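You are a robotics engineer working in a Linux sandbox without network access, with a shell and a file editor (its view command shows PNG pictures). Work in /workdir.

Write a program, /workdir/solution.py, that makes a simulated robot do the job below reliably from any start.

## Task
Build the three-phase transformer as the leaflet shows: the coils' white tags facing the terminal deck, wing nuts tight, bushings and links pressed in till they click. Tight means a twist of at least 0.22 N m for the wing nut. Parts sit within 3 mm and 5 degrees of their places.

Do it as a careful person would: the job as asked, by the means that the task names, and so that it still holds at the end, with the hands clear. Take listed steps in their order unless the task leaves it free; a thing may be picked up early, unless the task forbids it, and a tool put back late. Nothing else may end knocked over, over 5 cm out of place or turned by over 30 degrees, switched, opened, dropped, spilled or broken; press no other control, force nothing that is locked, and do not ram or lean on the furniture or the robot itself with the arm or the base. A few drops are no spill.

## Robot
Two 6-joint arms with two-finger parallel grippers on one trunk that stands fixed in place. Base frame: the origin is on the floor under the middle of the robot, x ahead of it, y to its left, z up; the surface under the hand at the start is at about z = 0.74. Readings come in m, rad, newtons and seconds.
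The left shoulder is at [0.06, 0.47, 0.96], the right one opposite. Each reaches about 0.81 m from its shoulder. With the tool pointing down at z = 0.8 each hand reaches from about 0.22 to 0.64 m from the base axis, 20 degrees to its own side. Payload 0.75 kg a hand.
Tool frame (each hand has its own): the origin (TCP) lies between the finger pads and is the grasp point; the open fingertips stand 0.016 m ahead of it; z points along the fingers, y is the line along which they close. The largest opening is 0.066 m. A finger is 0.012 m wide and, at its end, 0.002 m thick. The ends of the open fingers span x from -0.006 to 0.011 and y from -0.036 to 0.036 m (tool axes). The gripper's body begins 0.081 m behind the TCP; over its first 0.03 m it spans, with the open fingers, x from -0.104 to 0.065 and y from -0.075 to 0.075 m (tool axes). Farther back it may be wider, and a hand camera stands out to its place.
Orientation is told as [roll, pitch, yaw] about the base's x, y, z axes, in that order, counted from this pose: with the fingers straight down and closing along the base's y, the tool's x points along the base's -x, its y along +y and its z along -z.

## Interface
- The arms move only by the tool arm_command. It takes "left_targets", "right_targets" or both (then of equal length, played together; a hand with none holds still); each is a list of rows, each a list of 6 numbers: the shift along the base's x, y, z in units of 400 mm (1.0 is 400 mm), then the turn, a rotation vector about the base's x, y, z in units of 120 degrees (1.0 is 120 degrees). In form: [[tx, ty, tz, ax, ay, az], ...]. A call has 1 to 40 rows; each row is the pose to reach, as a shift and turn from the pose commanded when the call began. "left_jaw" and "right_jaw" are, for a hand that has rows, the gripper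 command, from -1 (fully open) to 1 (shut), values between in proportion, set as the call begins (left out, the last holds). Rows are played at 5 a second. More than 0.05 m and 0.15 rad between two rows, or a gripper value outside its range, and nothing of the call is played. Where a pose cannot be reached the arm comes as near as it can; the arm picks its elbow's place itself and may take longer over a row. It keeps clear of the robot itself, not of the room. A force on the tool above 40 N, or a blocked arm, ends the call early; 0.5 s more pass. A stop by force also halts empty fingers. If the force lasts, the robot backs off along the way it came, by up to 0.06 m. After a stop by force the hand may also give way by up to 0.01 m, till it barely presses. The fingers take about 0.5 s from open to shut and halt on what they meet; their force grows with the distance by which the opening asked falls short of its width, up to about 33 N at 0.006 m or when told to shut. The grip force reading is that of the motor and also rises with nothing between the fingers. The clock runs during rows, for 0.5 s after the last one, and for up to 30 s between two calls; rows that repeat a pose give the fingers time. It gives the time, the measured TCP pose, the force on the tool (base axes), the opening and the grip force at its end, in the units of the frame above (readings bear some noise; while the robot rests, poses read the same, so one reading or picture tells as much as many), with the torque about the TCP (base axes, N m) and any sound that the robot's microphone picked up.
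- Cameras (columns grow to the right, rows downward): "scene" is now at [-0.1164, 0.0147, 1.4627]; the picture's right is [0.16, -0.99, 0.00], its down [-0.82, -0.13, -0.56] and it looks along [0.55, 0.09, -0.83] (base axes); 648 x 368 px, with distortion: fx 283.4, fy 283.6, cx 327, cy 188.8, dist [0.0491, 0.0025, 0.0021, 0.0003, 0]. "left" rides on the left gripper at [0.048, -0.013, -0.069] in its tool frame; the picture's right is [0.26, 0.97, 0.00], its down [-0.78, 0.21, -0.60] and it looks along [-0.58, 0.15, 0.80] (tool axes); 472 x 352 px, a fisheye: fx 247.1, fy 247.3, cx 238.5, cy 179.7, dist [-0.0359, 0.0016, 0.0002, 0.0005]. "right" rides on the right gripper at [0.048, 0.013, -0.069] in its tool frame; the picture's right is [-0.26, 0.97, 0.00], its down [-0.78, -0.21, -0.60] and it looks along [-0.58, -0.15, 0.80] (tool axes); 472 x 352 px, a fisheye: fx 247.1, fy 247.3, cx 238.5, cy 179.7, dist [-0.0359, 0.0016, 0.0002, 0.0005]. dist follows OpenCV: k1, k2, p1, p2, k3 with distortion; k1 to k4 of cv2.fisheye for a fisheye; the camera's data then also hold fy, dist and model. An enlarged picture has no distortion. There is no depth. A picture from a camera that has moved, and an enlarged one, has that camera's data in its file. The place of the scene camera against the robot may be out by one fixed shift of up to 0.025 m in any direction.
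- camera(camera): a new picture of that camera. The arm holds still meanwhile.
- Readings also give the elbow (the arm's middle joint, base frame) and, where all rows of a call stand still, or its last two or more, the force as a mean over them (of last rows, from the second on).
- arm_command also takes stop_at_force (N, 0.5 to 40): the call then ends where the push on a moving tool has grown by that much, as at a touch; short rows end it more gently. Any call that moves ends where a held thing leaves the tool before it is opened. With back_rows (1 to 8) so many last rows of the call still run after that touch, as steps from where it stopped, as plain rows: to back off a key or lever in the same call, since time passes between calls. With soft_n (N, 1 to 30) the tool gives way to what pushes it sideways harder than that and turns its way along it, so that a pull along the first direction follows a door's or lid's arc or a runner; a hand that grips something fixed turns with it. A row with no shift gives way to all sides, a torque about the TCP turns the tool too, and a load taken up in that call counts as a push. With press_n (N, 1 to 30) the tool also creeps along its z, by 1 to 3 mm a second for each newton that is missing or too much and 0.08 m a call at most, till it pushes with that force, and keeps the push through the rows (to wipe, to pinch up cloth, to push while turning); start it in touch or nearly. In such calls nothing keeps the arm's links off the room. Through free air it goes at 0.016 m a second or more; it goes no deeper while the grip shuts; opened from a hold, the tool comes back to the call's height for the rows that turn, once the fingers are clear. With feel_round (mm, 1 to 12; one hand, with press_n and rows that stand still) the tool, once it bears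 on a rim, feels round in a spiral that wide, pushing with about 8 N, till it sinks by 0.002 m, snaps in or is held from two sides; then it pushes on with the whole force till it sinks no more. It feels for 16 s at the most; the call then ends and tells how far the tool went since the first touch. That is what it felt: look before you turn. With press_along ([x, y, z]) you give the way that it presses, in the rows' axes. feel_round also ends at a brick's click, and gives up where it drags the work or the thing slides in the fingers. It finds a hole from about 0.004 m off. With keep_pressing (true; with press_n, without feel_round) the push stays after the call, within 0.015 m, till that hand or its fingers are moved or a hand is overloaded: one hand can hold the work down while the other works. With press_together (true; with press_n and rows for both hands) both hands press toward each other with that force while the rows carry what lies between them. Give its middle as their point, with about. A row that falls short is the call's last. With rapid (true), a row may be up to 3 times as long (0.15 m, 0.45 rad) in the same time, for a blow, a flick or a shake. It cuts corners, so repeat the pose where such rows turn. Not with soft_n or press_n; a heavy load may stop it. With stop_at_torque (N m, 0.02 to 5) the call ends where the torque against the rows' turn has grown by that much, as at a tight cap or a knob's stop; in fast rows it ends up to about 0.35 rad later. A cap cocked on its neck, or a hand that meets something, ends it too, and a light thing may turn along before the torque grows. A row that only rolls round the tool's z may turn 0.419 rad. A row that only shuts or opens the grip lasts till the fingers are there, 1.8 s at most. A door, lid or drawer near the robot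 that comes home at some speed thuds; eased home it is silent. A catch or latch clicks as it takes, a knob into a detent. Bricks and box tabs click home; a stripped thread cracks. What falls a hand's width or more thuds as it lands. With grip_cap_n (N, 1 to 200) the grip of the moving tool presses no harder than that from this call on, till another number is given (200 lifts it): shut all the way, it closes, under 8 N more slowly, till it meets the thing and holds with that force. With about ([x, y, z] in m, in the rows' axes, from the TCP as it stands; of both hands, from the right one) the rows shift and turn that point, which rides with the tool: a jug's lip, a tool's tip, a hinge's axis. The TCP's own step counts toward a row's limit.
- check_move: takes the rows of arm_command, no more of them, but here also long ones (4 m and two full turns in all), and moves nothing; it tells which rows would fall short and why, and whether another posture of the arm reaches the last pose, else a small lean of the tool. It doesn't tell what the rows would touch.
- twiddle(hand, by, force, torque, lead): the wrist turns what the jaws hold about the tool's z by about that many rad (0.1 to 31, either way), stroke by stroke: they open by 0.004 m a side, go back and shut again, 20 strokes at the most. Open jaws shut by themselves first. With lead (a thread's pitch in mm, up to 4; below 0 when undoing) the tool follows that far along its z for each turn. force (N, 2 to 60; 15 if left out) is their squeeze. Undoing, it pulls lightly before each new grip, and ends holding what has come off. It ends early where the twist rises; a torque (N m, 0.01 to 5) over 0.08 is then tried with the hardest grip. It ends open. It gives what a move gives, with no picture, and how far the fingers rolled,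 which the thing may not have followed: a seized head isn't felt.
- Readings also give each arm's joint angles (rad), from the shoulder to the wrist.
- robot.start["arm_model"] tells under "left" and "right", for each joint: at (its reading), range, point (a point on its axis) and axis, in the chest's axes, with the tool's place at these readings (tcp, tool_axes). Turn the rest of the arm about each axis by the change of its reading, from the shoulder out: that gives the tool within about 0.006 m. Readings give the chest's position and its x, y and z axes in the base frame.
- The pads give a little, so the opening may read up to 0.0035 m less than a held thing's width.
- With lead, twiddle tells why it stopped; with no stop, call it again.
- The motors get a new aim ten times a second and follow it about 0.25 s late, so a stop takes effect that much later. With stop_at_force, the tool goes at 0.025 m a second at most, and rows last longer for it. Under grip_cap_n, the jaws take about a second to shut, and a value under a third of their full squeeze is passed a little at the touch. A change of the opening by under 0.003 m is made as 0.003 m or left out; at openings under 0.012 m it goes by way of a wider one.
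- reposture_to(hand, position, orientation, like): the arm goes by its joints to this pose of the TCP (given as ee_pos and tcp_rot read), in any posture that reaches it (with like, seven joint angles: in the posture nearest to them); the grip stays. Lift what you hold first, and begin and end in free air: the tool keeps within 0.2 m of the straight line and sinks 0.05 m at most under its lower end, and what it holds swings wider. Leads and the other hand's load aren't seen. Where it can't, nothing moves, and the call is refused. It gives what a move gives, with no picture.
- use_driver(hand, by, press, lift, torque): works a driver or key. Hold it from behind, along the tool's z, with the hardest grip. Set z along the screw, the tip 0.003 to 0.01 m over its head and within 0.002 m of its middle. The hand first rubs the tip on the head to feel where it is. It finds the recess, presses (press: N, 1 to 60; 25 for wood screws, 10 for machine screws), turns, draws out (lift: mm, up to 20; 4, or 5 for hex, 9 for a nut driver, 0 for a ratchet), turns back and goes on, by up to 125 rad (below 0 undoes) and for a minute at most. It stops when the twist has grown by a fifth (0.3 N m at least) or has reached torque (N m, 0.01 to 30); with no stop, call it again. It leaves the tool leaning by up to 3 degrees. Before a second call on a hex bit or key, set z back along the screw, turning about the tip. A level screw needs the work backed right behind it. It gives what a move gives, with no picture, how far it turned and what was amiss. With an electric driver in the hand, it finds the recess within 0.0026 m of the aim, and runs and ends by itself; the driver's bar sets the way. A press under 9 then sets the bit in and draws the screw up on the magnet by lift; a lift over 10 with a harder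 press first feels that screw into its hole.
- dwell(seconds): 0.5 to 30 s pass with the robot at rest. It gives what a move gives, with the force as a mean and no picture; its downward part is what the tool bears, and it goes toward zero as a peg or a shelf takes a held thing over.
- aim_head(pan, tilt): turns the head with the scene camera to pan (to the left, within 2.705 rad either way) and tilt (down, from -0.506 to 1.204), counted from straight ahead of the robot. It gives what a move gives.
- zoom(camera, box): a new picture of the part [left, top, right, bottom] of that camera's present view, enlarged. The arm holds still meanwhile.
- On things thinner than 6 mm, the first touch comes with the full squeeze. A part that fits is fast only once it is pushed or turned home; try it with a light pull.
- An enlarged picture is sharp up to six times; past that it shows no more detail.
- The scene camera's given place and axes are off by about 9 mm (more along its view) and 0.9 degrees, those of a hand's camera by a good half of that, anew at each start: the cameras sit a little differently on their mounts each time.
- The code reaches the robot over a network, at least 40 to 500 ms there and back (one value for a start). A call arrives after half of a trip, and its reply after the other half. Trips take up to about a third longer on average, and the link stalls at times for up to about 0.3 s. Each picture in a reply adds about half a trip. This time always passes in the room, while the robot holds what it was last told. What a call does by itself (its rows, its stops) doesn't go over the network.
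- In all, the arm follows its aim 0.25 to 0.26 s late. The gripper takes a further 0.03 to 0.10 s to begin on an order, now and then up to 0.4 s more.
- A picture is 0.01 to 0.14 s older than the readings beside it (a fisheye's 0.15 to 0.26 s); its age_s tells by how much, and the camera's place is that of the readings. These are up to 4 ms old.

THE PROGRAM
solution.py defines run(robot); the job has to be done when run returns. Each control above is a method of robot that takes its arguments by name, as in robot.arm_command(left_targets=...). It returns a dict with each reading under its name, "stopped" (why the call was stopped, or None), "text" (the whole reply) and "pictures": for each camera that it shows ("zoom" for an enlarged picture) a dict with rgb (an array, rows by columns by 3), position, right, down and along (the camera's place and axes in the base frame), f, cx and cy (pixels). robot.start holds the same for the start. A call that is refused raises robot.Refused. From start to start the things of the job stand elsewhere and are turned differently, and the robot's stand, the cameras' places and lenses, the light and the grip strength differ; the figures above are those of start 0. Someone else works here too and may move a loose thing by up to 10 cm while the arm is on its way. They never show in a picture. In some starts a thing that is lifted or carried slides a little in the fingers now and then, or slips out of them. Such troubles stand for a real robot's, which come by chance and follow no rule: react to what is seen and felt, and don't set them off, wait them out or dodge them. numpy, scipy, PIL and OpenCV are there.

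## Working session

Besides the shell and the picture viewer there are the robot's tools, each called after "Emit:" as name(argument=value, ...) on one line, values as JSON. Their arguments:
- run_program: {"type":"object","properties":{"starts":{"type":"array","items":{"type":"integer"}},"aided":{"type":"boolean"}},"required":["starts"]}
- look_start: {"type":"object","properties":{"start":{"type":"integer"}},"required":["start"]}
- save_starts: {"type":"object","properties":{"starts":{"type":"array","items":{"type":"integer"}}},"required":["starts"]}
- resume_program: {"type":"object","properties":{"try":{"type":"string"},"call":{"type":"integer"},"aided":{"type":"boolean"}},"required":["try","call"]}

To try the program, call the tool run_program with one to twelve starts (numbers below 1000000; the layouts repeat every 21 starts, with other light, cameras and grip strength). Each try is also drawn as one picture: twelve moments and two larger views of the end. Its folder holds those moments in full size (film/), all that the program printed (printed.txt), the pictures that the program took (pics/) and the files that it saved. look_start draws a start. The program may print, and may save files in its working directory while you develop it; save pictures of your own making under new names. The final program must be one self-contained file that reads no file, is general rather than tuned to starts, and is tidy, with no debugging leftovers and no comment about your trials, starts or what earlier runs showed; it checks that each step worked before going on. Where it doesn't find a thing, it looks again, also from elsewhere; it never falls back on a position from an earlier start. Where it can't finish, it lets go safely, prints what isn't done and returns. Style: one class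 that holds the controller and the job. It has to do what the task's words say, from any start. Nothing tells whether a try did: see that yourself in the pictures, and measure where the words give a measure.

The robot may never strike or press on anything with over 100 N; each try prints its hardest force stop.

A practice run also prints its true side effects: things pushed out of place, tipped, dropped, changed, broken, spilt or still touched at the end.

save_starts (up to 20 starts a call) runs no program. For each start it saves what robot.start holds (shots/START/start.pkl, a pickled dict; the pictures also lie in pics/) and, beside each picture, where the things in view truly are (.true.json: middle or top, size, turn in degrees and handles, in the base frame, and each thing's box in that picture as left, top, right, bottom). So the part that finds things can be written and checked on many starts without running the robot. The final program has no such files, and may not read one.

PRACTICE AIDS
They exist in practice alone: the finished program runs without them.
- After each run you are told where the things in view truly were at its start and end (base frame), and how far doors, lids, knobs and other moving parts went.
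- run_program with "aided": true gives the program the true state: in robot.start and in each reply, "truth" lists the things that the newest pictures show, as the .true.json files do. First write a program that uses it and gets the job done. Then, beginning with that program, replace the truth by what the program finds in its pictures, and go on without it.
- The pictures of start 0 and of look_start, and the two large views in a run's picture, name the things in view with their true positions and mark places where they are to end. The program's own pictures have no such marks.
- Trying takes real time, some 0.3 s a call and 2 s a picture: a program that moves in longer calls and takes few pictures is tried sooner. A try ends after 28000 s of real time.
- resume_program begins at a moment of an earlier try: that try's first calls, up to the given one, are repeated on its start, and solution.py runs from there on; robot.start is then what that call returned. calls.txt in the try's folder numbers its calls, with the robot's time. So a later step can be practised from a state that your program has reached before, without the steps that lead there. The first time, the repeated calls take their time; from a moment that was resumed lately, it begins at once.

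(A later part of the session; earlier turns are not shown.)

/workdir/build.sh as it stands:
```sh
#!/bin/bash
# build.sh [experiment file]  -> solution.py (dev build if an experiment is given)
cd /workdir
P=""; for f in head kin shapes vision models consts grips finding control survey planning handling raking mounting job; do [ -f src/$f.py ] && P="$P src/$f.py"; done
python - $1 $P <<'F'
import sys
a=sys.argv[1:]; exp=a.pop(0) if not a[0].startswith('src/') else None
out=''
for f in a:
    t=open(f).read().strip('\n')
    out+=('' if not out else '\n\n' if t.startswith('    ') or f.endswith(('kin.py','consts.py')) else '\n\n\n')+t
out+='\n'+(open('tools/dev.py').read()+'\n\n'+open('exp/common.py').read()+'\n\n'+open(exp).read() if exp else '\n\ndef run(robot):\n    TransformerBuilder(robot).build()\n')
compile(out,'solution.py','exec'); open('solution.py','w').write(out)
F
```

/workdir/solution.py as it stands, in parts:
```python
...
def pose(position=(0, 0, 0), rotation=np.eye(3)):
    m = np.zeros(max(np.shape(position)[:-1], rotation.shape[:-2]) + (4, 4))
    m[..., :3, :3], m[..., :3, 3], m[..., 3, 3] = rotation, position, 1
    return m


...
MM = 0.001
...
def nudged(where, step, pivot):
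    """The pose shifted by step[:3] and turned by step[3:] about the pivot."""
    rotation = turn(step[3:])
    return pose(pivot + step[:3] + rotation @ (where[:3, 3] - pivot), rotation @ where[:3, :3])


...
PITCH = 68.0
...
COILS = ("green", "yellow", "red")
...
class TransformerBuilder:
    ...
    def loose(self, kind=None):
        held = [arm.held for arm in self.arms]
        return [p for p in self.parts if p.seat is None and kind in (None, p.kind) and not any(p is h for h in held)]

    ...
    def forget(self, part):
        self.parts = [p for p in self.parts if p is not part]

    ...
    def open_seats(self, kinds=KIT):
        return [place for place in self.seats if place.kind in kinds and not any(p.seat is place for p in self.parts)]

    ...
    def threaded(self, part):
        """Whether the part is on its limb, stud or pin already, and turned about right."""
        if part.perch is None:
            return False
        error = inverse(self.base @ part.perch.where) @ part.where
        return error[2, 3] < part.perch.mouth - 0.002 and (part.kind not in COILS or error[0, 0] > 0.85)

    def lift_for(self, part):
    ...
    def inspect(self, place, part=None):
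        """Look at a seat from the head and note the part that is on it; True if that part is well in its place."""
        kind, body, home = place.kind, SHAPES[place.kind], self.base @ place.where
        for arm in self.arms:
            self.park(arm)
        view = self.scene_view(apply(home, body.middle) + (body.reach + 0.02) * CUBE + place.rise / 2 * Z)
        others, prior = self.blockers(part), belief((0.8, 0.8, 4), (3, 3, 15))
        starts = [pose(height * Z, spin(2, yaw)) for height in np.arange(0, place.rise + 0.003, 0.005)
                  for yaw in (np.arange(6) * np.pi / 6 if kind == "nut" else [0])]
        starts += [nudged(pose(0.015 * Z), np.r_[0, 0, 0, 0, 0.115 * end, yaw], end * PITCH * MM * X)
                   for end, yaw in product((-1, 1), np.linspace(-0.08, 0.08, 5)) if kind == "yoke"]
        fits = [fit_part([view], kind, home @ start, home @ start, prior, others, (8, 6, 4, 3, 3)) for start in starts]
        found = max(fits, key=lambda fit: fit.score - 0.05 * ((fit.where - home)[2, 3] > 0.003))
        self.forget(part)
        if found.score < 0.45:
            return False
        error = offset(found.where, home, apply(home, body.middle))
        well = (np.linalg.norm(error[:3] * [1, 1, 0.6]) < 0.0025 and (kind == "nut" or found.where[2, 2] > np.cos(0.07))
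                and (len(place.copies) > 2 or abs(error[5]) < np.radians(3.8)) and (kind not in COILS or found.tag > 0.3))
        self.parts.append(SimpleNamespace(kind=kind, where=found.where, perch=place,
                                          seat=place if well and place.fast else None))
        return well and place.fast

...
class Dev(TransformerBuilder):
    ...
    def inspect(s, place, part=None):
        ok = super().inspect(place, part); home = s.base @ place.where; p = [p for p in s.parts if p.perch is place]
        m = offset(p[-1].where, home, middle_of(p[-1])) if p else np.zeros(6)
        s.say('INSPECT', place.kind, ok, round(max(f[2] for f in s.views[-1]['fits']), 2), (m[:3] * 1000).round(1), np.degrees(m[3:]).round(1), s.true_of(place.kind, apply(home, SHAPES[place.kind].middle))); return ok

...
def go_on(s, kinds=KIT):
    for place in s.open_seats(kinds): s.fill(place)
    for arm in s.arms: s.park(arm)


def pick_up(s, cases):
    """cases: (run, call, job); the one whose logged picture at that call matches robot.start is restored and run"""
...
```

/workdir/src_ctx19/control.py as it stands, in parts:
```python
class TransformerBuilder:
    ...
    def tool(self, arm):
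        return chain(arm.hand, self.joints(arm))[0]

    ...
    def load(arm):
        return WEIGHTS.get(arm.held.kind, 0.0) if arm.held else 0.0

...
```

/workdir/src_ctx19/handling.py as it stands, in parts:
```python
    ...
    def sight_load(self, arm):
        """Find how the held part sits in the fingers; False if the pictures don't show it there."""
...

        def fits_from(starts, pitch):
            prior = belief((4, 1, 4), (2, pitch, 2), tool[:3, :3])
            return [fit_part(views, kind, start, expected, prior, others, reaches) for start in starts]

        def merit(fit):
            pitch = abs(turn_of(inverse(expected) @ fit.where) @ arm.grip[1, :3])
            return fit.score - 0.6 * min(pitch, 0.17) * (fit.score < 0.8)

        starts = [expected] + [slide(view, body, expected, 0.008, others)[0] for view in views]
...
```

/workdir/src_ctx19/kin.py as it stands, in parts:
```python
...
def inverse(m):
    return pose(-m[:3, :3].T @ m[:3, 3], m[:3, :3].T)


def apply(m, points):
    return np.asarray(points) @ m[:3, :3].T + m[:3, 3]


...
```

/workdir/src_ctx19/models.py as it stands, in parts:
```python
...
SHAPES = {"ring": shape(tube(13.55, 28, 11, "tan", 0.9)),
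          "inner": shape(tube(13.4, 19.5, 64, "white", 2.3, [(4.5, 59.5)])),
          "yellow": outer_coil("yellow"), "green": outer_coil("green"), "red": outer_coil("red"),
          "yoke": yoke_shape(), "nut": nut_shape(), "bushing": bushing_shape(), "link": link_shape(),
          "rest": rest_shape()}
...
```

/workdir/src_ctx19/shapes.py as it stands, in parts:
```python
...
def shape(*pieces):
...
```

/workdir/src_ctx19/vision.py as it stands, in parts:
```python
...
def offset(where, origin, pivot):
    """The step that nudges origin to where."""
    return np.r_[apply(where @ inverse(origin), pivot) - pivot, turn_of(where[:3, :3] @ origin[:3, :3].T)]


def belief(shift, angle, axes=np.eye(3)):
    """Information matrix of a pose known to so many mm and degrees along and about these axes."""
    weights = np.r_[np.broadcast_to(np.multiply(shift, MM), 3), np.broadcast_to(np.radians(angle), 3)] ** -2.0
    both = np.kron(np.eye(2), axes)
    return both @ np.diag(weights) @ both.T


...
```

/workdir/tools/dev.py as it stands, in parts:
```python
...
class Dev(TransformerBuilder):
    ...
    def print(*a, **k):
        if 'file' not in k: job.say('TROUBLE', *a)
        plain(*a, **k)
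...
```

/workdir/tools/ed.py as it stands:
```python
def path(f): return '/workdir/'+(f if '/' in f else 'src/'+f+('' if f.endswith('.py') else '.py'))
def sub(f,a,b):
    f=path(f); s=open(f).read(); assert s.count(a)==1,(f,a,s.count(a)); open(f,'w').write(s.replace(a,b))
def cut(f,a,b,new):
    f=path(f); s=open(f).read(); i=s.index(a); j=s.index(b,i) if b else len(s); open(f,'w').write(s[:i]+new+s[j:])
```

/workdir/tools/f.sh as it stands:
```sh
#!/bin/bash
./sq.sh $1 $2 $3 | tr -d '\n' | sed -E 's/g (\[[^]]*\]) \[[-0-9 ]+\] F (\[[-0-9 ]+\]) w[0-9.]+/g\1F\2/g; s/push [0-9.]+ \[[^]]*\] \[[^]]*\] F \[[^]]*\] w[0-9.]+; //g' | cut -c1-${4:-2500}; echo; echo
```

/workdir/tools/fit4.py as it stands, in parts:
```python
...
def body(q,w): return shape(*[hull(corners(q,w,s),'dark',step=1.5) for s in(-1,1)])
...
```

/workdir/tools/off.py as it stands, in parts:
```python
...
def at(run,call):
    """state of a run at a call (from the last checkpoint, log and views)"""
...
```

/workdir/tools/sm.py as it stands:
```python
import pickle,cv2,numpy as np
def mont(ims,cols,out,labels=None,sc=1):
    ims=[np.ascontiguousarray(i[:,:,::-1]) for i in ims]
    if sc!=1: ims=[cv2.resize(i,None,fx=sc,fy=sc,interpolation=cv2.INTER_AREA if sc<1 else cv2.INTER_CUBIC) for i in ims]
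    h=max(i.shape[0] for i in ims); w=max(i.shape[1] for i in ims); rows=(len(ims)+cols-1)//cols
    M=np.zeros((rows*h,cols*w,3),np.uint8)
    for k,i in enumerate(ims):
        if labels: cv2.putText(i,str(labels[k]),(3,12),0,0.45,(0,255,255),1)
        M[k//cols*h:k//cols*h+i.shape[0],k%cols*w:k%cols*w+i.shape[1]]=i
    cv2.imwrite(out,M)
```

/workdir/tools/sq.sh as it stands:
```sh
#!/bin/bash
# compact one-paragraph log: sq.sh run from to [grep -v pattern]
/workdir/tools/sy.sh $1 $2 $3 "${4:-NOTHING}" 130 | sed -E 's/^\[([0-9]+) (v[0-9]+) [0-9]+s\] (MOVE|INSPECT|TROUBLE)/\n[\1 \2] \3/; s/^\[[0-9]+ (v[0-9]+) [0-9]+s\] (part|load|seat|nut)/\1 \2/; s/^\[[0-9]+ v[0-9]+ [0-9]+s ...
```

```bash
cd /workdir/tools && cat off.py | head -50; cat ov.py | head -40
```

```text
"""offline planner harness: s=offline(k) gives a builder with the surveyed layout k"""
import os,sys,subprocess,pickle,time
src=''
for f in 'head kin shapes vision models consts grips finding control survey planning handling raking mounting job'.split():
    if os.path.exists(f'/workdir/src/{f}.py'): src+=open(f'/workdir/src/{f}.py').read()+'\n\n'
open('/tmp/offsrc.py','w').write(src); exec(compile(src,'/tmp/offsrc.py','exec'))
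from sm import mont
np.set_printoptions(suppress=True,linewidth=170,precision=3)
def offline(k):
    st=pickle.load(open(f'/workdir/shots/{k}/start.pkl','rb')); s=TransformerBuilder(SimpleNamespace(start=st,Refused=KeyError))
    s.base,P,s.top=pickle.load(open(f'/workdir/v/lay{k}.pkl','rb')); s.fixtures=[PLATFORM,(LEAFLET,s.base)]
    s.parts=[SimpleNamespace(kind=p.kind,where=resting(p.kind,KIT[p.kind].ups[0],middle_of(p),np.arctan2(p.where[1,0],p.where[0,0])),seat=None,perch=None) for p in P]
    return s
def desc(T): return f'h{np.degrees(np.arctan2(T[1,2],T[0,2])):.0f}t{np.degrees(np.arccos(-T[2,2])):.0f}'+('F' if T[2,0]>0 else '')
def at(run,call):
    """state of a run at a call (from the last checkpoint, log and views)"""
    import glob; d=f'/workdir/runs/{run}/'; n=max(k for k in (int(f.split('_')[-1][:-4]) for f in glob.glob(d+'ckpt_*')) if k<=call)
    s=TransformerBuilder.__new__(TransformerBuilder); vars(s).update(pickle.load(open(d+f'ckpt_{n}.pkl','rb'))); s.reserved=[]; s.shunned=[]
    if n<call:
        L=pickle.load(open(d+'log.pkl','rb')); V=[v for v in pickle.load(open(d+'views.pkl','rb')) if v['n']<=call][-1]
        s.take_readings([e['reply'] for e in L[:call] if 'left_ee_pos' in e['reply']][-1])
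        for a,h in zip(s.arms,V['held']):
            if h: a.held=min(s.loose(h[0]),key=lambda p:np.linalg.norm(p.where[:3,3]-s.tool(a)[:3,3])); a.grip=h[1]
    return s
"""ov.py run idx,.. : believed fingers/parts/base drawn into logged views"""
from lib import *
V=pickle.load(open(f'../runs/{sys.argv[1]}/views.pkl','rb')); ims=[]; labs=[]
idx=[i for part in sys.argv[2].split(',') for i in (range(int(part.split('-')[0]),int(part.split('-')[-1])+1))]
cols=int(sys.argv[3]) if len(sys.argv)>3 else 2; sc=float(sys.argv[4]) if len(sys.argv)>4 else 1
for i in idx:
    r=V[i]; rgb=cv2.imdecode(r['rgb'],1); v=SimpleNamespace(rgb=(rgb/255).astype(np.float32),where=r['where'],f=r['f'],centre=r['centre'],size=np.array(rgb.shape[1::-1]),blurred={})
    items=[(BASE,r['base'])]+[(fingers_shape(round(o/MM)),t) for o,t in zip(r['openings'],r['tools'])]+[(SHAPES[h[0]],t@h[1]) for h,t in zip(r['held'],r['tools']) if h]
    items+=[(SHAPES[p['kind']],p['where']) for p in r['parts']]
    ims.append(overlay(v,items,1)); labs.append(str(i))
mont(ims,cols,'../v/t0.png',labs,sc)
```

```bash
cd /workdir/tools && cat > s41.py <<'E'
from off import *
import glob
# all yoke load fits: y offset of the yoke's mid-plane from the tool's, per fit
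for d in sorted(glob.glob('../runs/04[46]_start*')):
    V=pickle.load(open(d+'/views.pkl','rb'))
    for i,v in enumerate(V):
        for side,h in enumerate(v['held']):
            if h and h[0]=='yoke' and len(v['fits'])>=6 and v['fits'][0][0]=='yoke' and (i+1==len(V) or True):
                if np.linalg.norm(v['where'][:3,3]-v['tools'][side][:3,3])<0.3: continue
                T=v['tools'][side]; out=[]
                for f in v['fits']:
                    g=inverse(T)@f[1]; n=g[:3,1]*np.sign(g[1,1]); m=apply(g,SHAPES['yoke'].middle)
                    out.append((round(f[2],2),round(((m-np.array([.0025,0,.008]))@n)*1000,1)))
                g=h[1]; n=g[:3,1]*np.sign(g[1,1]); m=apply(g,SHAPES['yoke'].middle)
                print(d[-3:],i,'was %.1f'%(((m-np.array([.0025,0,.008]))@n)*1000),' '.join(f'{a}:{b}' for a,b in sorted(set(out),reverse=True)[:5]))
E
python3 s41.py | head -120
```

```text
117 108 was -0.0 0.35:0.9 0.26:3.1 0.21:0.4 0.21:0.3 0.18:4.9
117 110 was -0.0 0.76:-0.1 0.75:-0.1
117 123 was -0.0 0.63:0.4 0.61:0.4
117 125 was 0.4 0.63:0.2 0.59:-0.7 0.55:-1.1
117 127 was 0.2 0.59:0.3 0.59:0.2
119 169 was 0.0 0.63:1.0 0.62:1.0 0.6:0.6 0.48:0.9 0.46:-1.0
119 171 was 1.0 0.73:0.4 0.73:0.2 0.46:-0.4 0.25:-4.1
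119 173 was 0.4 0.74:-8.6 0.71:0.2 0.7:0.6 0.44:-2.3
120 159 was 3.2 0.33:2.2 0.26:4.0 0.25:4.0 0.24:4.7 0.21:4.8
120 161 was 3.2 0.5:2.2 0.5:2.1 0.47:2.6 0.46:2.9 0.3:2.0
120 166 was -0.0 0.53:0.8 0.52:0.8 0.51:0.8 0.5:0.9 0.5:-0.1
120 168 was 0.8 0.71:0.4 0.61:0.4
120 170 was 0.4 0.73:0.4
121 108 was 0.0 0.49:-2.1 0.49:-2.4 0.43:-2.9 0.4:-2.2 0.32:-4.5
121 110 was -2.1 0.62:0.3 0.62:0.0 0.61:-1.2 0.54:-0.0 0.53:-0.2
121 112 was 0.3 0.65:0.3 0.64:0.3 0.6:0.1 0.59:0.6
122 116 was -0.1 0.46:-0.8 0.46:-1.0 0.45:-0.7 0.44:-0.9 0.43:-0.5
122 118 was -1.0 0.61:-0.1 0.59:-0.3 0.58:0.6 0.58:0.3
122 120 was -0.1 0.64:-0.1 0.63:-0.1 0.61:-0.1 0.61:-0.2
123 184 was -0.0 0.69:-1.6 0.69:-1.7 0.68:-1.6 0.64:-0.8
123 186 was -1.6 0.6:0.6
123 188 was 0.6 0.74:0.3 0.74:0.2 0.73:0.3 0.73:0.2
123 191 was 0.2 0.66:0.7
123 194 was 0.7 0.72:0.4 0.63:0.8
124 156 was 0.0 0.31:0.9 0.29:0.7 0.28:0.7 0.27:1.7 0.25:0.2
124 158 was 0.0 0.5:-0.3 0.48:-0.5 0.46:-0.4 0.44:-0.6 0.2:0.5
124 171 was -0.0 0.7:1.4 0.68:1.5 0.65:1.4 0.5:-0.7 0.45:-0.6
124 173 was 1.4 0.77:-4.6 0.76:-4.6
124 175 was -4.6 0.78:-4.5 0.78:-4.6
124 178 was -4.5 0.5:-1.7 0.49:-3.2 0.48:-3.1 0.48:-5.9 0.46:-2.7
124 181 was -1.7 0.66:-1.6 0.6:-0.9 0.58:-0.8 0.55:0.0
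125 127 was -0.0 0.41:0.9 0.4:0.9 0.36:1.0 0.36:0.9 0.36:0.8
125 129 was 0.9 0.56:-0.1 0.55:0.0 0.55:-0.4 0.48:0.3 0.47:0.1
125 131 was -0.1 0.58:-0.1 0.53:0.1 0.53:0.0
132 163 was 1.8 0.36:0.5 0.32:0.5 0.29:-2.0 0.26:1.9 0.25:-0.5
132 165 was 1.8 0.77:0.0 0.74:0.0 0.62:1.7 0.6:1.7
132 170 was 0.0 0.72:0.3 0.71:0.7
132 172 was 0.3 0.68:0.3 0.66:0.9 0.65:1.0 0.64:1.0
132 174 was 0.3 0.65:1.0 0.65:0.7
137 185 was 0.0 0.58:0.2 0.56:0.1
137 187 was 0.2 0.68:0.3 0.63:0.4
137 194 was 0.0 0.61:-0.6 0.6:-0.5 0.55:0.4 0.24:5.6 0.23:6.0
137 196 was -0.6 0.55:0.7 0.55:0.5 0.54:0.8 0.5:-0.9 0.32:-0.9
137 198 was 0.5 0.58:1.0 0.57:0.7
126 193 was -0.0 0.62:0.2 0.62:0.1
126 195 was 0.2 0.74:0.1 0.73:0.0
126 197 was 0.1 0.75:0.1 0.74:0.1
127 148 was -0.1 0.73:-0.0 0.71:-0.3
127 150 was -0.0 0.75:-0.2 0.56:-2.0 0.32:-4.2 0.29:-3.1
127 152 was -0.2 0.79:-4.7 0.73:-0.2 0.56:-2.7
127 155 was -4.7 0.78:-4.3 0.62:-4.4
128 132 was -0.4 0.67:-0.1
128 134 was -0.1 0.7:-0.1
128 139 was -0.1 0.6:1.2 0.58:1.4 0.57:0.8 0.56:1.4 0.55:0.8
128 141 was 1.2 0.69:-0.1 0.68:-0.2
128 143 was -0.1 0.67:0.1 0.66:-0.0
129 137 was 0.1 0.51:-0.9 0.51:-1.0 0.28:-0.5 0.25:-1.3 0.24:-1.0
129 139 was -1.0 0.43:-1.5 0.39:-1.5 0.38:-1.5 0.31:-1.3 0.21:-0.8
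129 144 was 0.0 0.58:-1.3 0.58:-1.4
129 146 was -1.3 0.62:-0.9 0.61:-1.0
129 148 was -0.9 0.63:-0.9
131 121 was -0.0 0.72:-0.6 0.63:-0.7
131 123 was -0.6 0.61:-0.6 0.55:-0.5
131 128 was 0.0 0.67:0.5 0.67:0.4 0.63:0.3 0.62:0.8 0.61:0.6
131 130 was 0.4 0.73:-0.1 0.73:-0.3
131 132 was -0.3 0.75:-0.1 0.74:-0.2
133 140 was -0.0 0.75:-0.6 0.75:-0.9 0.71:-0.1 0.57:-0.0 0.57:-0.1
133 142 was -0.9 0.72:-1.2 0.71:-1.3
133 144 was -1.2 0.72:-1.4 0.71:-1.3 0.2:2.3 0.19:0.7
134 132 was 0.0 0.71:0.5 0.68:0.3
134 134 was 0.5 0.58:0.7 0.55:0.8
134 139 was -0.0 0.72:-0.3 0.71:-0.3 0.67:0.3 0.26:-1.1 0.2:0.0
134 141 was -0.3 0.74:-0.1 0.73:-0.1 0.69:-0.6 0.66:-1.7
134 143 was -0.1 0.76:-0.1 0.75:-1.1 0.71:-0.2
134 146 was -0.1 0.74:-0.7 0.72:-0.8 0.55:-0.0
135 123 was 0.0 0.64:0.0 0.61:-0.0
135 125 was 0.0 0.6:-0.4
135 130 was 0.0 0.5:-0.0 0.49:-0.1 0.48:-0.1 0.32:-0.7 0.26:-0.7
135 132 was -0.0 0.64:0.1 0.63:0.1
135 134 was 0.1 0.6:0.0
136 124 was 0.1 0.63:-0.2
136 126 was -0.2 0.65:0.0 0.65:-0.1
136 128 was 0.0 0.64:-0.2 0.63:0.0
138 107 was 0.0 0.36:0.1 0.36:-0.1 0.36:-0.3 0.35:0.0 0.3:-4.9
138 109 was 0.1 0.61:0.1 0.59:0.5
138 111 was 0.1 0.6:0.3 0.6:0.2 0.58:0.1
139 166 was -0.0 0.61:0.0 0.6:0.0
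139 168 was 0.0 0.57:-0.3 0.57:-0.4 0.56:-0.3
139 173 was -0.0 0.82:-0.0 0.81:0.6 0.72:2.1 0.71:2.1 0.41:-0.1
139 175 was -0.0 0.74:0.3 0.74:0.2 0.74:0.1
139 177 was 0.2 0.72:0.1 0.72:-0.1 0.72:-0.2 0.32:-1.4
140 162 was 0.0 0.54:0.6 0.47:1.6 0.47:0.8 0.47:0.2 0.45:1.7
140 164 was 0.6 0.74:0.5
140 166 was 0.5 0.74:0.5 0.74:0.4
```

```bash
cd /workdir && cat src/survey.py; cd tools; ./f.sh 046_start127 516 560 1800
```

```text
    # ------------------------------------------------------------ surveying the table

    def find_base(self):
        """Look for the base from the head, in several directions if need be."""
        for pan in (0.0, 0.25, -0.25):
            self.call("aim_head", pan=pan, tilt=0.9)
            self.lenses = dict(self.lenses, scene=self.call("camera", camera="scene")["pictures"]["scene"])
            view = self.scene_view(np.array(list(product((0.36, 0.8), pan + np.array([-0.38, 0.38]), (TABLE, 0.85)))))
            eye, fits = view.where[:3, 3], []
            tries = [slide(view, BASE, pose((x, pan + y, TABLE)), 0.035)
                     for x, y in product(np.arange(0.44, 0.75, 0.06), np.arange(-0.27, 0.28, 0.06))]
            for where, _ in sorted(tries, key=lambda entry: -entry[1])[:5]:
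                where = pose(eye + (where[:3, 3] - eye) * (TABLE - eye[2]) / (where[2, 3] - eye[2]))
                fits.append(refine([view], BASE, where, where, belief((30, 30, 1), (0.5, 0.5, 15)), (), (6, 5, 4, 3, 3)))
            best = max(fits, key=lambda fit: fit.support)
            if best.score > 0.55 and best.support > 150:
                self.base = pose((*best.where[:2, 3], TABLE), spin(2, turn_of(best.where)[2]))
                return True
        return False

    def calibrate(self):
        """Learn where the base stands and how far the arms' and the cameras' readings are out."""
        if not (all(self.park(arm) for arm in self.arms) and self.find_base()):
            return False
        self.fixtures = [PLATFORM, (LEAFLET, self.base), (CLUTTER, pose())]
        for arm in self.arms:
            if not any(self.calibrate_lens(arm, opening) > least for opening, least in ((0.04, 0.8), (0.026, 0.8), (0.04, 0.6))):
                return False
        for arm in self.arms:
            if not (any(self.calibrate_arm(arm) for _ in range(3)) and self.park(arm)):
                return False
        self.fixtures = [PLATFORM, (LEAFLET, self.base)]
        view, where = self.scene_view(apply(self.base, BASE.corners * 1.4)), self.base
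        for radius in (0.05, 0.012):
            where = slide(view, BASE, where, radius)[0]
        found = refine([view], BASE, where, where, belief(20, 0.9), (), (10, 8, 6, 4, 3, 3))
        self.scene_fix = self.base @ inverse(found.where)
        return found.score > 0.5

    def loose(self, kind=None):
        held = [arm.held for arm in self.arms]
        return [p for p in self.parts if p.seat is None and kind in (None, p.kind) and not any(p is h for h in held)]

    def perched(self, place):
        return [part for part in self.loose() if part.perch is place]

    def missing(self, kind):
        return KIT[kind].count - sum(part.kind == kind for part in self.parts)

    def forget(self, part):
        self.parts = [p for p in self.parts if p is not part]

    def gather(self, views):
        """Add the parts that these views show and that are not known yet."""
        for usual, kind in product((True, False), KIT):
            if self.missing(kind):
                others = self.blockers() + [(*fixture, 0.0) for fixture in self.fixtures if fixture[0] is not CLUTTER]
                false = [part for part in self.phantoms if part.kind == kind]
                ups = KIT[kind].ups[:1] if usual else KIT[kind].ups + [ON_RIM] * (kind in COILS)
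                for fit in seek(views, kind, self.missing(kind) + len(false), self.top, others, ups):
                    disproved = sum(np.linalg.norm(middle_of(fit) - middle_of(part)) < 0.012
                                    and abs(fit.where[:3, 2] @ part.where[:3, 2]) > 0.9 for part in false)
                    if self.missing(kind) and fit.merit > 0.6 * (usual or disproved > 1):
                        self.parts.append(SimpleNamespace(kind=kind, where=fit.where, perch=None, seat=None))

    def survey(self):
        """Look over the whole table from the head and bring the list of loose parts up to date."""
        for arm in self.arms:
            self.park(arm)
        views = [self.scene_view(np.array(list(product(xs, (y - 0.22, y + 0.22), (TABLE, TABLE + 0.06)))))
                 for xs in ((0.18, 0.52), (0.46, 0.82)) for y in (-0.51, -0.17, 0.17, 0.51)]
        if self.top is None:
            self.top = table_top(views)
        for part in self.perched(None):
            body, others, middle = SHAPES[part.kind], self.blockers(part), middle_of(part)
            view = max(views, key=lambda v: (v.size / 2 - np.abs(project(v, middle)[0] - v.size / 2)).min())
            found = refine([view], body, part.where, part.where, belief(3, 3), others, (6, 4, 3, 3))
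            if found.score < 0.45 and found.count > 0.4 * len(outline(view, body, part.where).index):
                self.forget(part)
        self.gather(views)

    def look_down(self, arm, point, halves):
        """Add the parts that the hand's camera shows in a box round the point, seen steeply and past what is in the way."""
        probes = point + np.array(list(product((-0.4, 0, 0.4), np.linspace(-0.6, 0.6, 7), [0]))) * halves

        def merit(q):
            tool = chain(arm.hand, q)[0]
            eye, covers = (tool @ arm.lens)[:3, 3], [(BASE, self.base), (fingers_shape(round(arm.opening / MM)), tool)]
            covers += [(SHAPES[arm.held.kind], tool @ arm.grip)] if arm.held else []
            return unit(eye - point)[2] - np.any([hidden(eye, probes, *cover, 0.002) for cover in covers], 0).mean()

        postures = self.outlooks(arm, point, (-0.6, 0.7), 0.6 if arm.held else 0.35)
        if len(postures) and self.travel(arm, max(postures, key=merit), 0.025):
            self.gather([self.hand_view(arm, point + CUBE * halves)])

    def search(self, kinds):
        """Look from the hands, behind the base first, till no part of these kinds is missing."""
        points = [apply(self.base, (0.075, y, 0)) for y in (-0.07, 0.07)]
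        points += [np.array([x, y, TABLE]) for y in (-0.17, -0.44, 0.17, 0.44) for x in (0.61, 0.33)]
        known, self.fixtures = self.fixtures, self.fixtures + [(CLUTTER, pose())]
        for point in points:
            if not any(map(self.missing, kinds)):
                break
            arm, other = sorted(self.arms, key=lambda arm: SIDE[arm.hand] * point[1])
            self.park(other)
            self.set_jaws(arm, WIDEST)
            self.look_down(arm, point, (0.14, 0.15, 0))
        self.fixtures = known
[516 v168] INSPECT yoke False 0.42 [0 0 0] [0 0 0] []; SURVEY missing []; [524 v176] MOVE yoke left rough 1.4 [203 76 752] h-148t25F h-86t33F [337 26 747] w24 a0 M10.0/12.2; v177 part yoke 0.07/216 [-3 -2.2 -0] [-0.2 -0 -1]; [527 v177] TROUBLE look round yoke; [528 v178] TROUBLE yoke: the part is not where it was thought to be; g[-0.1 0.8 1.4]F[0 -0 -2]; [532 v179] INSPECT yoke False 0.42 [0 0 0] [0 0 0] []; SURVEY missing []; [540 v187] MOVE yoke left rough 1.4 [204 140 752] h-143t35F h-180t30F [365 205 747] w25 a0 M8.5/12.2; v188 part yoke 0.10/239 [-18.8 3.6 1.2] [0.2 0.3 -0.9]; [543 v188] TROUBLE look round yoke; [544 v189] TROUBLE yoke: the part is not where it was thought to be; g[-2 0.2 -0.2]F[-0 -1 -2]; [548 v190] INSPECT yoke False 0.42 [0 0 0] [0 0 0] []; SURVEY missing []; [556 v198] MOVE yoke left rough 1.6 [203 116 752] h-136t34F h-105t34F [357 6 747] w25 a0 M8.9/12.2; v199 part yoke 0.09/244 [-19.7 6.4 0.6] [0.3 -0.2 -2.5]; [559 v199] TROUBLE look round yoke; [560 v200] TROUBLE yoke: the part is not where it was thought to be; 
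```

```bash
cd /workdir/tools && cat > e_.py <<'E'
from ed import *
sub('handling','''        def fits_from(starts, pitch):
            prior = belief((4, 1, 4), (2, pitch, 2), tool[:3, :3])
''','''        def fits_from(starts, pitch):
            prior = belief((4, min(pitch, 1) if kind == "yoke" else 1, 4), (2, pitch, 2), tool[:3, :3])
''')
sub('handling','''            return fit.score - 0.6 * min(pitch, 0.17) * (fit.score < 0.8)
''','''            off_centre = abs(apply(inverse(tool) @ fit.where, body.middle)[1]) * (kind == "yoke")
            return fit.score - 0.6 * min(pitch, 0.17) * (fit.score < 0.8) - 100 * max(off_centre - 0.002, 0)
''')
E
python3 e_.py; cat > s42.py <<'E'
from off import *
import glob
def mk(r):
    rgb=cv2.imdecode(r['rgb'],1); return SimpleNamespace(rgb=(rgb/255).astype(np.float32),where=r['where'],f=r['f'],centre=r['centre'],size=np.array(rgb.shape[1::-1]),blurred={})
for run,idx in (('044_start124',(171,173,175)),('046_start127',(150,152)),('044_start119',(173,)),('044_start121',(108,110)),('044_start120',(159,161)),('046_start133',(142,144)),('044_start123',(184,186))):
    V=pickle.load(open(f'../runs/{run}/views.pkl','rb')); g=None
    for i in idx:
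        s=at(run,V[i]['n']); arm=[a for a in s.arms if a.held][0]
        if g is not None: arm.grip=g
        s.hand_view=lambda *a: mk(V[i-1]); s.scene_view=lambda *a: mk(V[i]); k=s.arms.index(arm)
        s.tool=lambda a: V[i]['tools'][s.arms.index(a)]
        g0=arm.grip; ok=s.sight_load(arm); g=arm.grip; m=offset(g,g0,apply(g0,SHAPES['yoke'].middle))
        print(run,i,ok,(m[:3]*1000).round(1),np.degrees(m[3:]).round(1),'y',round(apply(g,SHAPES['yoke'].middle)[1]*1000,1))
E
python3 s42.py
```

```text
044_start124 171 True [2.7 1.6 1.8] [-1.   2.6 -0.6] y 1.6
044_start124 173 True [-4.3 -0.  -3.7] [ 3.5 -0.   1.5] y 1.6
044_start124 175 True [-0.  -0.   0.3] [ 0.1 -0.  -0.1] y 1.6
046_start127 150 True [-0.  -0.2  1.1] [0.1 0.4 0.3] y -0.2
046_start127 152 True [0.1 0.  0.2] [ 0.1  0.  -0. ] y -0.2
044_start119 173 True [ 0.3 -0.2  0.8] [0.3 0.4 0.4] y 0.2
044_start121 108 True [-5.2 -0.  -1.6] [-0.2 -0.   0.4] y -0.0
044_start121 110 True [5.1 0.3 0.5] [ 0.2  0.4 -0.2] y 0.3
044_start120 159 False [ 0. -0.  0.] [0. 0. 0.] y -1.1
044_start120 161 True [-0.6 -1.2  6.2] [-11.7   1.   -0.5] y -2.3
046_start133 142 True [-0.1 -0.4  0. ] [0.  0.1 0.1] y -1.1
046_start133 144 True [-0.  -0.2 -0. ] [ 0.1  0.1 -0. ] y -1.3
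044_start123 184 True [-1.6 -1.6 -0.5] [-0.  -0.3  0.3] y -1.6
044_start123 186 True [-0.3  2.4 -0.1] [ 0.5  0.1 -1.5] y 0.8
```

```bash
cd /workdir && grep -n -i -B4 -A3 "stopped\|force on" runs/046_start133/say.txt runs/046_start138/say.txt | cut -c1-250 | sed 's/runs.046_start//' | head -40; cd tools; ./f.sh 046_start126 470 510 1500;  ./f.sh 046_start131 225 262 1800
```

```text
133/say.txt-197-[303 v96 621s]      glide True err [-0.2 -0.2  0.2] [1. 1. 4.] F [-3.  1.  2.] w 66.0
133/say.txt-198-[304 v96 622s]      shut w 57.0 g 32.7 T [ 0.14 -0.18  0.02]
133/say.txt-199-[305 v96 624s]      glide True err [ 0.2 -0.8 -0.2] [-4.  2.  1.] F [ 1. -0. -6.] w 57.0
133/say.txt-200-[306 v97 624s]    load True 0.68 8 [ 0.9  0.1 -1.2] [-0.1 -0.   0. ]
133/say.txt:201:[307 v97 627s]    robot: arm_command ['stopped in row 4 (left hand): the held thing left the tool; the commanded pose is now the measured one'] stopped in row 4 (left hand): the held thing left the tool; the commanded po
133/say.txt-202-[307 v97 627s] TROUBLE yellow: the part slipped out of the fingers
133/say.txt-203-[309 v97 630s]      glide True err [-0.9  1.6 -7.8] [13. 13. -1.] F [ 3. -4. -1.] w 15.9
133/say.txt-204-[311 v98 638s] INSPECT yellow False 0.16 [0. 0. 0.] [0. 0. 0.] []
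--
133/say.txt-438-[687 v176 1258s]     nut True 0.86 yaw 13 z -1.8 []
133/say.txt-439-[689 v176 1261s]      glide True err [-1.7 -1.1 -5.7] [-10.   5.   8.] F [ 9.  6. -1.] w 48.1
133/say.txt-440-[690 v176 1262s]      glide True err [-1.2  0.3 -0.3] [1. 7. 2.] F [ 7.  3. -2.] w 48.1
133/say.txt-441-[691 v176 1264s]      shut w 33.4 g 33.1 T [-0.05  0.08  0.04]
133/say.txt:442:[697 v176 1272s]    robot: arm_command ['stopped in row 3 (right hand): the held thing left the tool; the commanded pose is now the measured one'] stopped in row 3 (right hand): the held thing left the tool; the commande
133/say.txt-443-[698 v176 1273s]     stroke 96 tight False twists [0.04 0.1  0.07 0.11 0.02 0.09] calls 8 dz -2.5
133/say.txt-444-[699 v177 1273s]     nut True 0.46 yaw 174 z -1.6 []
133/say.txt-445-[701 v177 1278s]      glide True err [-0.5  0.1  0.9] [-5. -5.  9.] F [-8. -4. -0.] w 47.9
--
133/say.txt-503-[814 v191 1452s]     stroke 144 tight False twists [-0.11  0.05  0.06  0.08  0.09] calls 6 dz -0.1
133/say.txt-504-[815 v192 1452s]     nut True 0.89 yaw 167 z 5.3 []
133/say.txt-505-[817 v192 1459s]      glide True err [0.8 0.6 0.6] [ 0.  2. -1.] F [-7. -4. -0.] w 47.9
133/say.txt-506-[818 v192 1461s]      shut w 2.7 g 32.6 T [ 0.09 -0.06 -0.06]
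133/say.txt:507:[820 v192 1464s]    robot: arm_command ['stopped in row 5 (right hand): the force on the tool passed its limit at 40 N (the readings are from after the stop); the commanded pose is now the measured one'] stopped in row 5
133/say.txt-508-[821 v192 1466s]     stroke 144 tight False twists [ 0.07 -0.02 -0.01] calls 4 dz 3.2
133/say.txt-509-[822 v193 1466s]     nut True 0.8 yaw 45 z 4.6 []
133/say.txt-510-[824 v193 1469s]      glide True err [ 0.8 -0.  -0.2] [-1.  3.  2.] F [2. 0. 2.] w 47.6
--
133/say.txt-621-[1034 v218 1797s]      glide True err [ 0.6  0.1 -1. ] [ 3. -1. -7.] F [-5. -1.  1.] w 38.6
133/say.txt-622-[1035 v218 1798s]      shut w 24.8 g 33.6 T [-0.03  0.11 -0.03]
133/say.txt-623-[1036 v218 1800s]      glide True err [1.8 0.3 1.5] [  4. -10.   4.] F [ 3.  2. -4.] w 24.8
133/say.txt-624-[1037 v219 1800s]    load True 0.6 4 [-1.4  0.1 -0.2] [-0.1 -0.4  0.3]
133/say.txt:625:[1038 v219 1803s]    robot: arm_command ['stopped in row 5 (right hand): the held thing left the tool; the commanded pose is now the measured one'] stopped in row 5 (right hand): the held thing left the tool; the command
133/say.txt-626-[1038 v219 1803s] TROUBLE bushing: the part slipped out of the fingers
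133/say.txt-627-[1040 v219 1806s]      glide True err [-0.5  0.7 -3.7] [ 5.  3. -2.] F [ 6.  1. -2.] w 15.9
133/say.txt-628-[1042 v220 1813s] INSPECT bushing False 0.12 [0. 0. 0.] [0. 0. 0.] []
--
138/say.txt-327-[547 v133 1058s]     stroke 132 tight False twists [0.09 0.07 0.1  0.05 0.01 0.02 0.12] calls 13 dz -0.8
138/say.txt-328-[548 v134 1058s]     nut True 0.83 yaw 93 z 0.6 []
138/say.txt-329-[550 v134 1065s]      glide True err [ 0.8 -1.1 -1. ] [-5. -2. 10.] F [ 1. -1. -0.] w 47.7
138/say.txt-330-[551 v134 1066s]      shut w 12.7 g 32.9 T [0.   0.09 0.03]
rake [91 -94 58] err [2.4 -3.9 0.4] [-8 -5 -7] F [4 0 -4] w22.8; v154 load True 0.57 4 [-0 -0 0.1] [-0.1 -0 0.1]; v155 load True 0.57 4 [-0 0 -0] [0 -0 -0]; g[-0.4 -1.2 -0]F[-2 -2 0]; g[-0.3 0 0.8]F[-3 -4 2]; g[1.6 -0.2 1.1]F[-2 -6 0]; v156 part bushing 0.60/246 [0.2 0.2 0.2] [-0.1 -0.1 -0.1]; [480 v156] MOVE red right seat d0 L0 2.9 [625 -219 769] h51t38F h104t55 [566 -153 785] w58 a0 M11.0/12.2; v157 part red 0.53/243 [-0 -0.7 -2.2] [1.9 -0.7 0.1]; g[0.5 -0.2 0.3]F[-4 -0 1]; v158 part red 0.44/239 [-0.1 -0.4 0.7] [-0.1 0 0]; g[0.6 -0.3 0.4]F[-3 -1 2]; shut w 57.6 g 32.9 T [-0.09 -0.05 0.03]; g[0.4 0.3 -1.9]F[1 -0 -7]; v159 load True 0.69 14 [-4.5 -1.2 6.4] [47.1 -18 41.3]; travel failed; [490 v159] TROUBLE red: no way to the seat; put away, strength 12.2; v160 load True 0.66 8 [-0.8 -0 0.5] [0.6 -2.7 0.4]; g[0.3 0.4 0.3]F[-3 -1 -1]; g[-0.3 0.1 0.7]F[-2 -2 -2]; g[0.3 0.9 -1.7]F[-4 -1 1]; v161 part red 0.75/200 [0.7 -0 -3.7] [-0.8 0.9 0.8]; g[-0.1 1.5 0.7]F[-4 -2 1]; SURVEY missing []; [509 v169] MOVE red right rough 0.3 [320 -320 771] h101t17F h-19t17F [299 -252 772] w55 a0 M5.8/12.2; 


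g[2.1 1.4 1.4]F[1 0 1]; v72 part green 0.64/232 [-0.7 -0.5 0] [-0.2 0.2 -0]; g[-0.1 -0.3 -0.7]F[0 -0 2]; shut w 57.6 g 32.5 T [0.15 0.01 -0.15]; g[-0.9 0.6 -0.3]F[5 -2 -7]; v73 load True 0.56 11 [0.2 -0.1 -0.5] [-0.7 1.2 1]; v74 load True 0.57 4 [-0 -0 -0] [0.1 0 -0.1]; g[-1.1 -0.3 -0.6]F[-7 4 -3]; v75 load True 0.56 4 [-0 -0.1 0.1] [-0.1 -0.2 0.2]; v76 seat 0.64/103 [-1.9 -0.5 0.2] [0 -0.1 -0.1]; g[0.1 -0.3 -0.5]F[-6 4 -2]; g[-0.8 1.3 -0.4]F[2 -2 -0]; g[-1.7 0.8 0.4]F[2 -1 -1]; g[-2.3 0.4 -0.6]F[5 -3 -3]; [242 v77] INSPECT green False 0.74 [0.3 0.1 -0.1] [-0.1 0.4 -4.1] []; [242 v77] TROUBLE green: the part does not sit right; [243 v78] INSPECT green False 0.74 [0.3 0.1 -0.1] [-0.1 0.4 -4.1] []; SURVEY missing []; [251 v86] MOVE green right seat d0 L0 3.8 [566 -25 813] h72t35 h76t35 [566 -25 785] w58 a0 M12.5/12.2; v87 part green 0.83/179 [-0.4 -0.4 -0.9] [-0.6 0.1 0.9]; g[1.7 -2.6 -1.4]F[-5 -3 1]; v88 part green 0.76/161 [-0 0.1 0.1] [-0.2 0 0.3]; g[0.3 1.3 0.3]F[-6 -4 0]; shut w 56.9 g 33.4 T [-0.09 0.05 0.09]; v89 load True 0.7 8 [-0.6 -0.1 -0.2] [0.4 -0.1 1]; g[-0.6 2.3 -0.6]F[-8 -4 -3]; g[-2.1 3.6 1.2]F[7 4 -1]; 
```

```bash
cd /workdir && cat exp/e13.py exp/common.py | head -60; grep -n -B6 -A3 "passed its limit" runs/046_start138/say.txt | cut -c1-170; grep -n "MOVE yoke" runs/046_start127/say.txt | head -3; ls runs/046_start127 | grep ckpt | sort -t_ -k2 -n | tail -12 | tr '\n' ' '
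```

```text
def experiment(s):
    import json; P = json.load(open('/workdir/exp/param.json'))
    def job():
        plain = s.sight_seat
        def skewed(arm, place):
            b = plain(arm, place); return nudged(b, np.r_[0, 0, 0, 0, 0, P['yaw']], apply(b, (0, P['end'] * 0.068, 0)))
        s.sight_seat = skewed
        wig = s.wiggle
        def wiggle(arm, goal):
            s.say('  WIGGLE'); s.ref = goal; s.sight_seat = plain
            if P.get('skip'):
                s.wiggle = wig; raise RuntimeError('dev: no wiggle')
            return wig(arm, goal)
        s.wiggle = wiggle
        go_on(s, ['yoke'])
    pick_up(s, [('039_start116', 663, job)])
def go_on(s, kinds=KIT):
    for place in s.open_seats(kinds): s.fill(place)
    for arm in s.arms: s.park(arm)


def pick_up(s, cases):
    """cases: (run, call, job); the one whose logged picture at that call matches robot.start is restored and run"""
    pic = s.robot.start['pictures']['zoom']; best = []
    for run, call, job in cases:
        if run.split('_')[1] != os.getcwd().split('_')[1]: continue
        v = [v for v in pickle.load(open(f'/workdir/runs/{run}/views.pkl', 'rb')) if v['n'] == call][0]
        best.append((np.abs(np.array(v['centre']) - (pic['cx'], pic['cy'])).sum(), run, call, job))
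    _, run, call, job = min(best, key=lambda b: b[0]); s.restore(f'{run}/ckpt_{call}.pkl'); s.say('RESUMED', run, call); job()
325-[534 v133 1041s]      glide True err [ 0.7 -0.3  1.5] [ 4. -4.  3.] F [ 1. -0.  1.] w 47.5
326-[535 v133 1042s]      shut w 14.3 g 31.5 T [0.03 0.12 0.1 ]
327-[547 v133 1058s]     stroke 132 tight False twists [0.09 0.07 0.1  0.05 0.01 0.02 0.12] calls 13 dz -0.8
328-[548 v134 1058s]     nut True 0.83 yaw 93 z 0.6 []
329-[550 v134 1065s]      glide True err [ 0.8 -1.1 -1. ] [-5. -2. 10.] F [ 1. -1. -0.] w 47.7
330-[551 v134 1066s]      shut w 12.7 g 32.9 T [0.   0.09 0.03]
331:[558 v134 1074s]    robot: arm_command ['stopped in row 3 (left hand): the force on the tool passed its limit at 48 N (the readings are from after the stop); the comm
332-[559 v134 1076s]     stroke 132 tight False twists [-0.01  0.07  0.06  0.05  0.03 -0.  ] calls 9 dz -1.7
333-[560 v135 1076s]     nut True 0.45 yaw 143 z 0.5 []
334-[562 v135 1079s]      glide True err [-0.1 -0.9 -0.7] [-1. -5. -1.] F [ 0. -0.  2.] w 47.8
288:[466 v144 959s] MOVE yoke right seat d0 L0 3.9 [ 573. -502.  751.] h51t55 h89t55 [ 569. -188.  852.] w24 a0 M11.4/12.2
311:[508 v165 1021s] MOVE yoke left rough 1.3 [203.  66. 752.] h-177t24 h-95t27 [320.   7. 747.] w25 a0 M10.8/12.2
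318:[524 v176 1099s] MOVE yoke left rough 1.4 [203.  76. 752.] h-148t25F h-86t33F [337.  26. 747.] w24 a0 M10.0/12.2
ckpt_358.pkl ckpt_374.pkl ckpt_398.pkl ckpt_416.pkl ckpt_440.pkl ckpt_466.pkl ckpt_508.pkl ckpt_524.pkl ckpt_540.pkl ckpt_556.pkl ckpt_572.pkl ckpt_588.pkl 
```

```bash
cd /workdir/tools && cat > e_.py <<'E'
from ed import *
sub('job','''        starts += [nudged(pose(0.015 * Z), np.r_[0, 0, 0, 0, 0.115 * end, yaw], end * PITCH * MM * X)
                   for end, yaw in product((-1, 1), np.linspace(-0.08, 0.08, 5)) if kind == "yoke"]
''','''        starts += [nudged(pose(0.015 * Z * askew), np.r_[0, 0, 0, 0, 0.115 * end * askew, yaw], end * PITCH * MM * X)
                   for end, yaw in product((-1, 1), np.linspace(-0.2, 0.2, 11)) for askew in [abs(yaw) < 0.1]
                   if kind == "yoke"]
''')
sub('planning','''        return error[2, 3] < part.perch.mouth - 0.002 and (part.kind not in COILS or error[0, 0] > 0.85)
''','''        square = abs(error[1, 0]) < 0.095 if part.kind == "yoke" else part.kind not in COILS or error[0, 0] > 0.85
        return error[2, 3] < part.perch.mouth - 0.002 and square
''')
E
python3 e_.py; cd ..; cat > exp/e15.py <<'E'
def experiment(s):
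    def job():
        for p in s.loose('yoke'): s.forget(p)
        s.inspect(s.open_seats(['yoke'])[0])
        go_on(s, ['yoke'])
    pick_up(s, [('046_start127', 508, job)])
E
./build.sh exp/e15.py && python3 -m py_compile solution.py
```

```text
(no output)
```

Emit:
resume_program(try="046_start127", call=508, aided=false)

```text
start 127: the program crashed; ended at 1107 s after 75 calls; force stops 1, the hardest at 40 N; side effects: none; picture: runs/047_start127/film.png
truly, at the start (base frame, m): end ring middle [0.534, 0.268, 0.745], turned -31.0 degrees; inner coil middle [0.569, -0.359, 0.772], turned -69.0 degrees; yellow outer coil middle [0.664, 0.177, 0.768], turned -170.0 degrees; end ring middle [0.551, 0.032, 0.745], turned -59.0 degrees; inner coil middle [0.313, 0.018, 0.772], turned 87.0 degrees; green outer coil middle [0.571, 0.16, 0.768], turned 177.0 degrees; end ring middle [0.426, 0.27, 0.745], turned -109.0 degrees; inner coil middle [0.636, 0.009, 0.772], turned 13.0 degrees; red outer coil middle [0.449, 0.015, 0.768], turned -149.0 degrees; top yoke middle [0.578, -0.495, 0.75], turned -128.0 degrees; plug-in bushing middle [0.336, -0.358, 0.753], turned 45.0 degrees; plug-in bushing middle [0.471, -0.37, 0.753], turned 168.0 degrees; plug-in bushing middle [0.352, -0.46, 0.753], turned 69.0 degrees; wing nut middle [0.293, -0.142, 0.748], turned -51.0 degrees; star link middle [0.42, -0.612, 0.747], turned -121.0 degrees; wing nut middle [0.638, -0.33, 0.748], turned -96.0 degrees
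truly, at the end (base frame, m): end ring middle [0.569, -0.112, 0.779], turned -132.0 degrees; inner coil middle [0.57, -0.112, 0.817], turned -158.0 degrees; yellow outer coil middle [0.571, -0.112, 0.813], turned -90.0 degrees; end ring middle [0.57, -0.249, 0.779], turned 134.0 degrees; inner coil middle [0.57, -0.18, 0.817], turned 42.0 degrees; green outer coil middle [0.57, -0.181, 0.813], turned -91.0 degrees; end ring middle [0.57, -0.18, 0.779], turned 42.0 degrees; inner coil middle [0.569, -0.248, 0.817], turned -79.0 degrees; red outer coil middle [0.569, -0.248, 0.813], turned -90.0 degrees; top yoke middle [0.563, -0.18, 0.862], turned -83.0 degrees; plug-in bushing middle [0.336, -0.358, 0.753], turned 45.0 degrees; plug-in bushing middle [0.471, -0.37, 0.753], turned 168.0 degrees; plug-in bushing middle [0.352, -0.46, 0.753], turned 69.0 degrees; wing nut middle [0.293, -0.142, 0.748], turned -51.0 degrees; star link middle [0.42, -0.612, 0.747], turned -121.0 degrees; wing nut middle [0.638, -0.33, 0.748], turned -96.0 degrees
y_out(m, place)
           ~~~~~~~~~~~~~~~~~^^^^^^^^^^
  File "solution.py", line 2451, in carry_out
    if not self.pick(move):
           ~~~~~~~~~^^^^^^
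  File "solution.py", line 1947, in pick
    self.hoist(arm, self.lift_for(part))
    ~~~~~~~~~~^^^^^^^^^^^^^^^^^^^^^^^^^^
  File "solution.py", line 1855, in hoist
    self.glide(arm, pose((top - self.tool(arm)[2, 3]) * Z) @ self.tool(arm), 0.008)
    ~~~~~~~~~~^^^^^^^^^^^^^^^^^^^^^^^^^^^^^^^^^^^^^^^^^^^^^^^^^^^^^^^^^^^^^^^^^^^^^
  File "solution.py", line 2595, in glide
    ok = super().glide(arm, goal, *a, **k); m = offset(s.tool(arm), goal, goal[:3, 3]) * 1000
  File "solution.py", line 1160, in glide
    return path is not None and not self.follow(arm, path, **options)
                                    ~~~~~~~~~~~^^^^^^^^^^^^^^^^^^^^^^
  File "solution.py", line 2620, in follow
    r = super().follow(arm, path, press=press, **k)
  File "solution.py", line 1137, in follow
    raise RuntimeError("the part slipped out of the fingers")
RuntimeError: the part slipped out of the fingers

During handling of the above exception, another exception occurred:

Traceback (most recent call last):
  File "solution.py", line 2726, in run
    experiment(job)
    ~~~~~~~~~~^^^^^
  File "solution.py", line 2756, in experiment
    pick_up(s, [('046_start127', 508, job)])
    ~~~~~~~^^^^^^^^^^^^^^^^^^^^^^^^^^^^^^^^^
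  File "solution.py", line 2748, in pick_up
    _, run, call, job = min(best, key=lambda b: b[0]); s.restore(f'{run}/ckpt_{call}.pkl'); s.say('RESUMED', run, call); job()
                                                                                                                         ~~~^^
  File "solution.py", line 2755, in job
    go_on(s, ['yoke'])
    ~~~~~^^^^^^^^^^^^^
  File "solution.py", line 2737, in go_on
    for place in s.open_seats(kinds): s.fill(place)
                                      ~~~~~~^^^^^^^
  File "solution.py", line 2690, in fill
    super().fill(place)
    ~~~~~~~~~~~~^^^^^^^
  File "solution.py", line 2517, in fill
    self.recover(place)
    ~~~~~~~~~~~~^^^^^^^
  File "solution.py", line 2686, in recover
    if s.tries > 6: raise RuntimeError('dev: enough tries')
                    ^^^^^^^^^^^^^^^^^^^^^^^^^^^^^^^^^^^^^^^
RuntimeError: dev: enough tries
```

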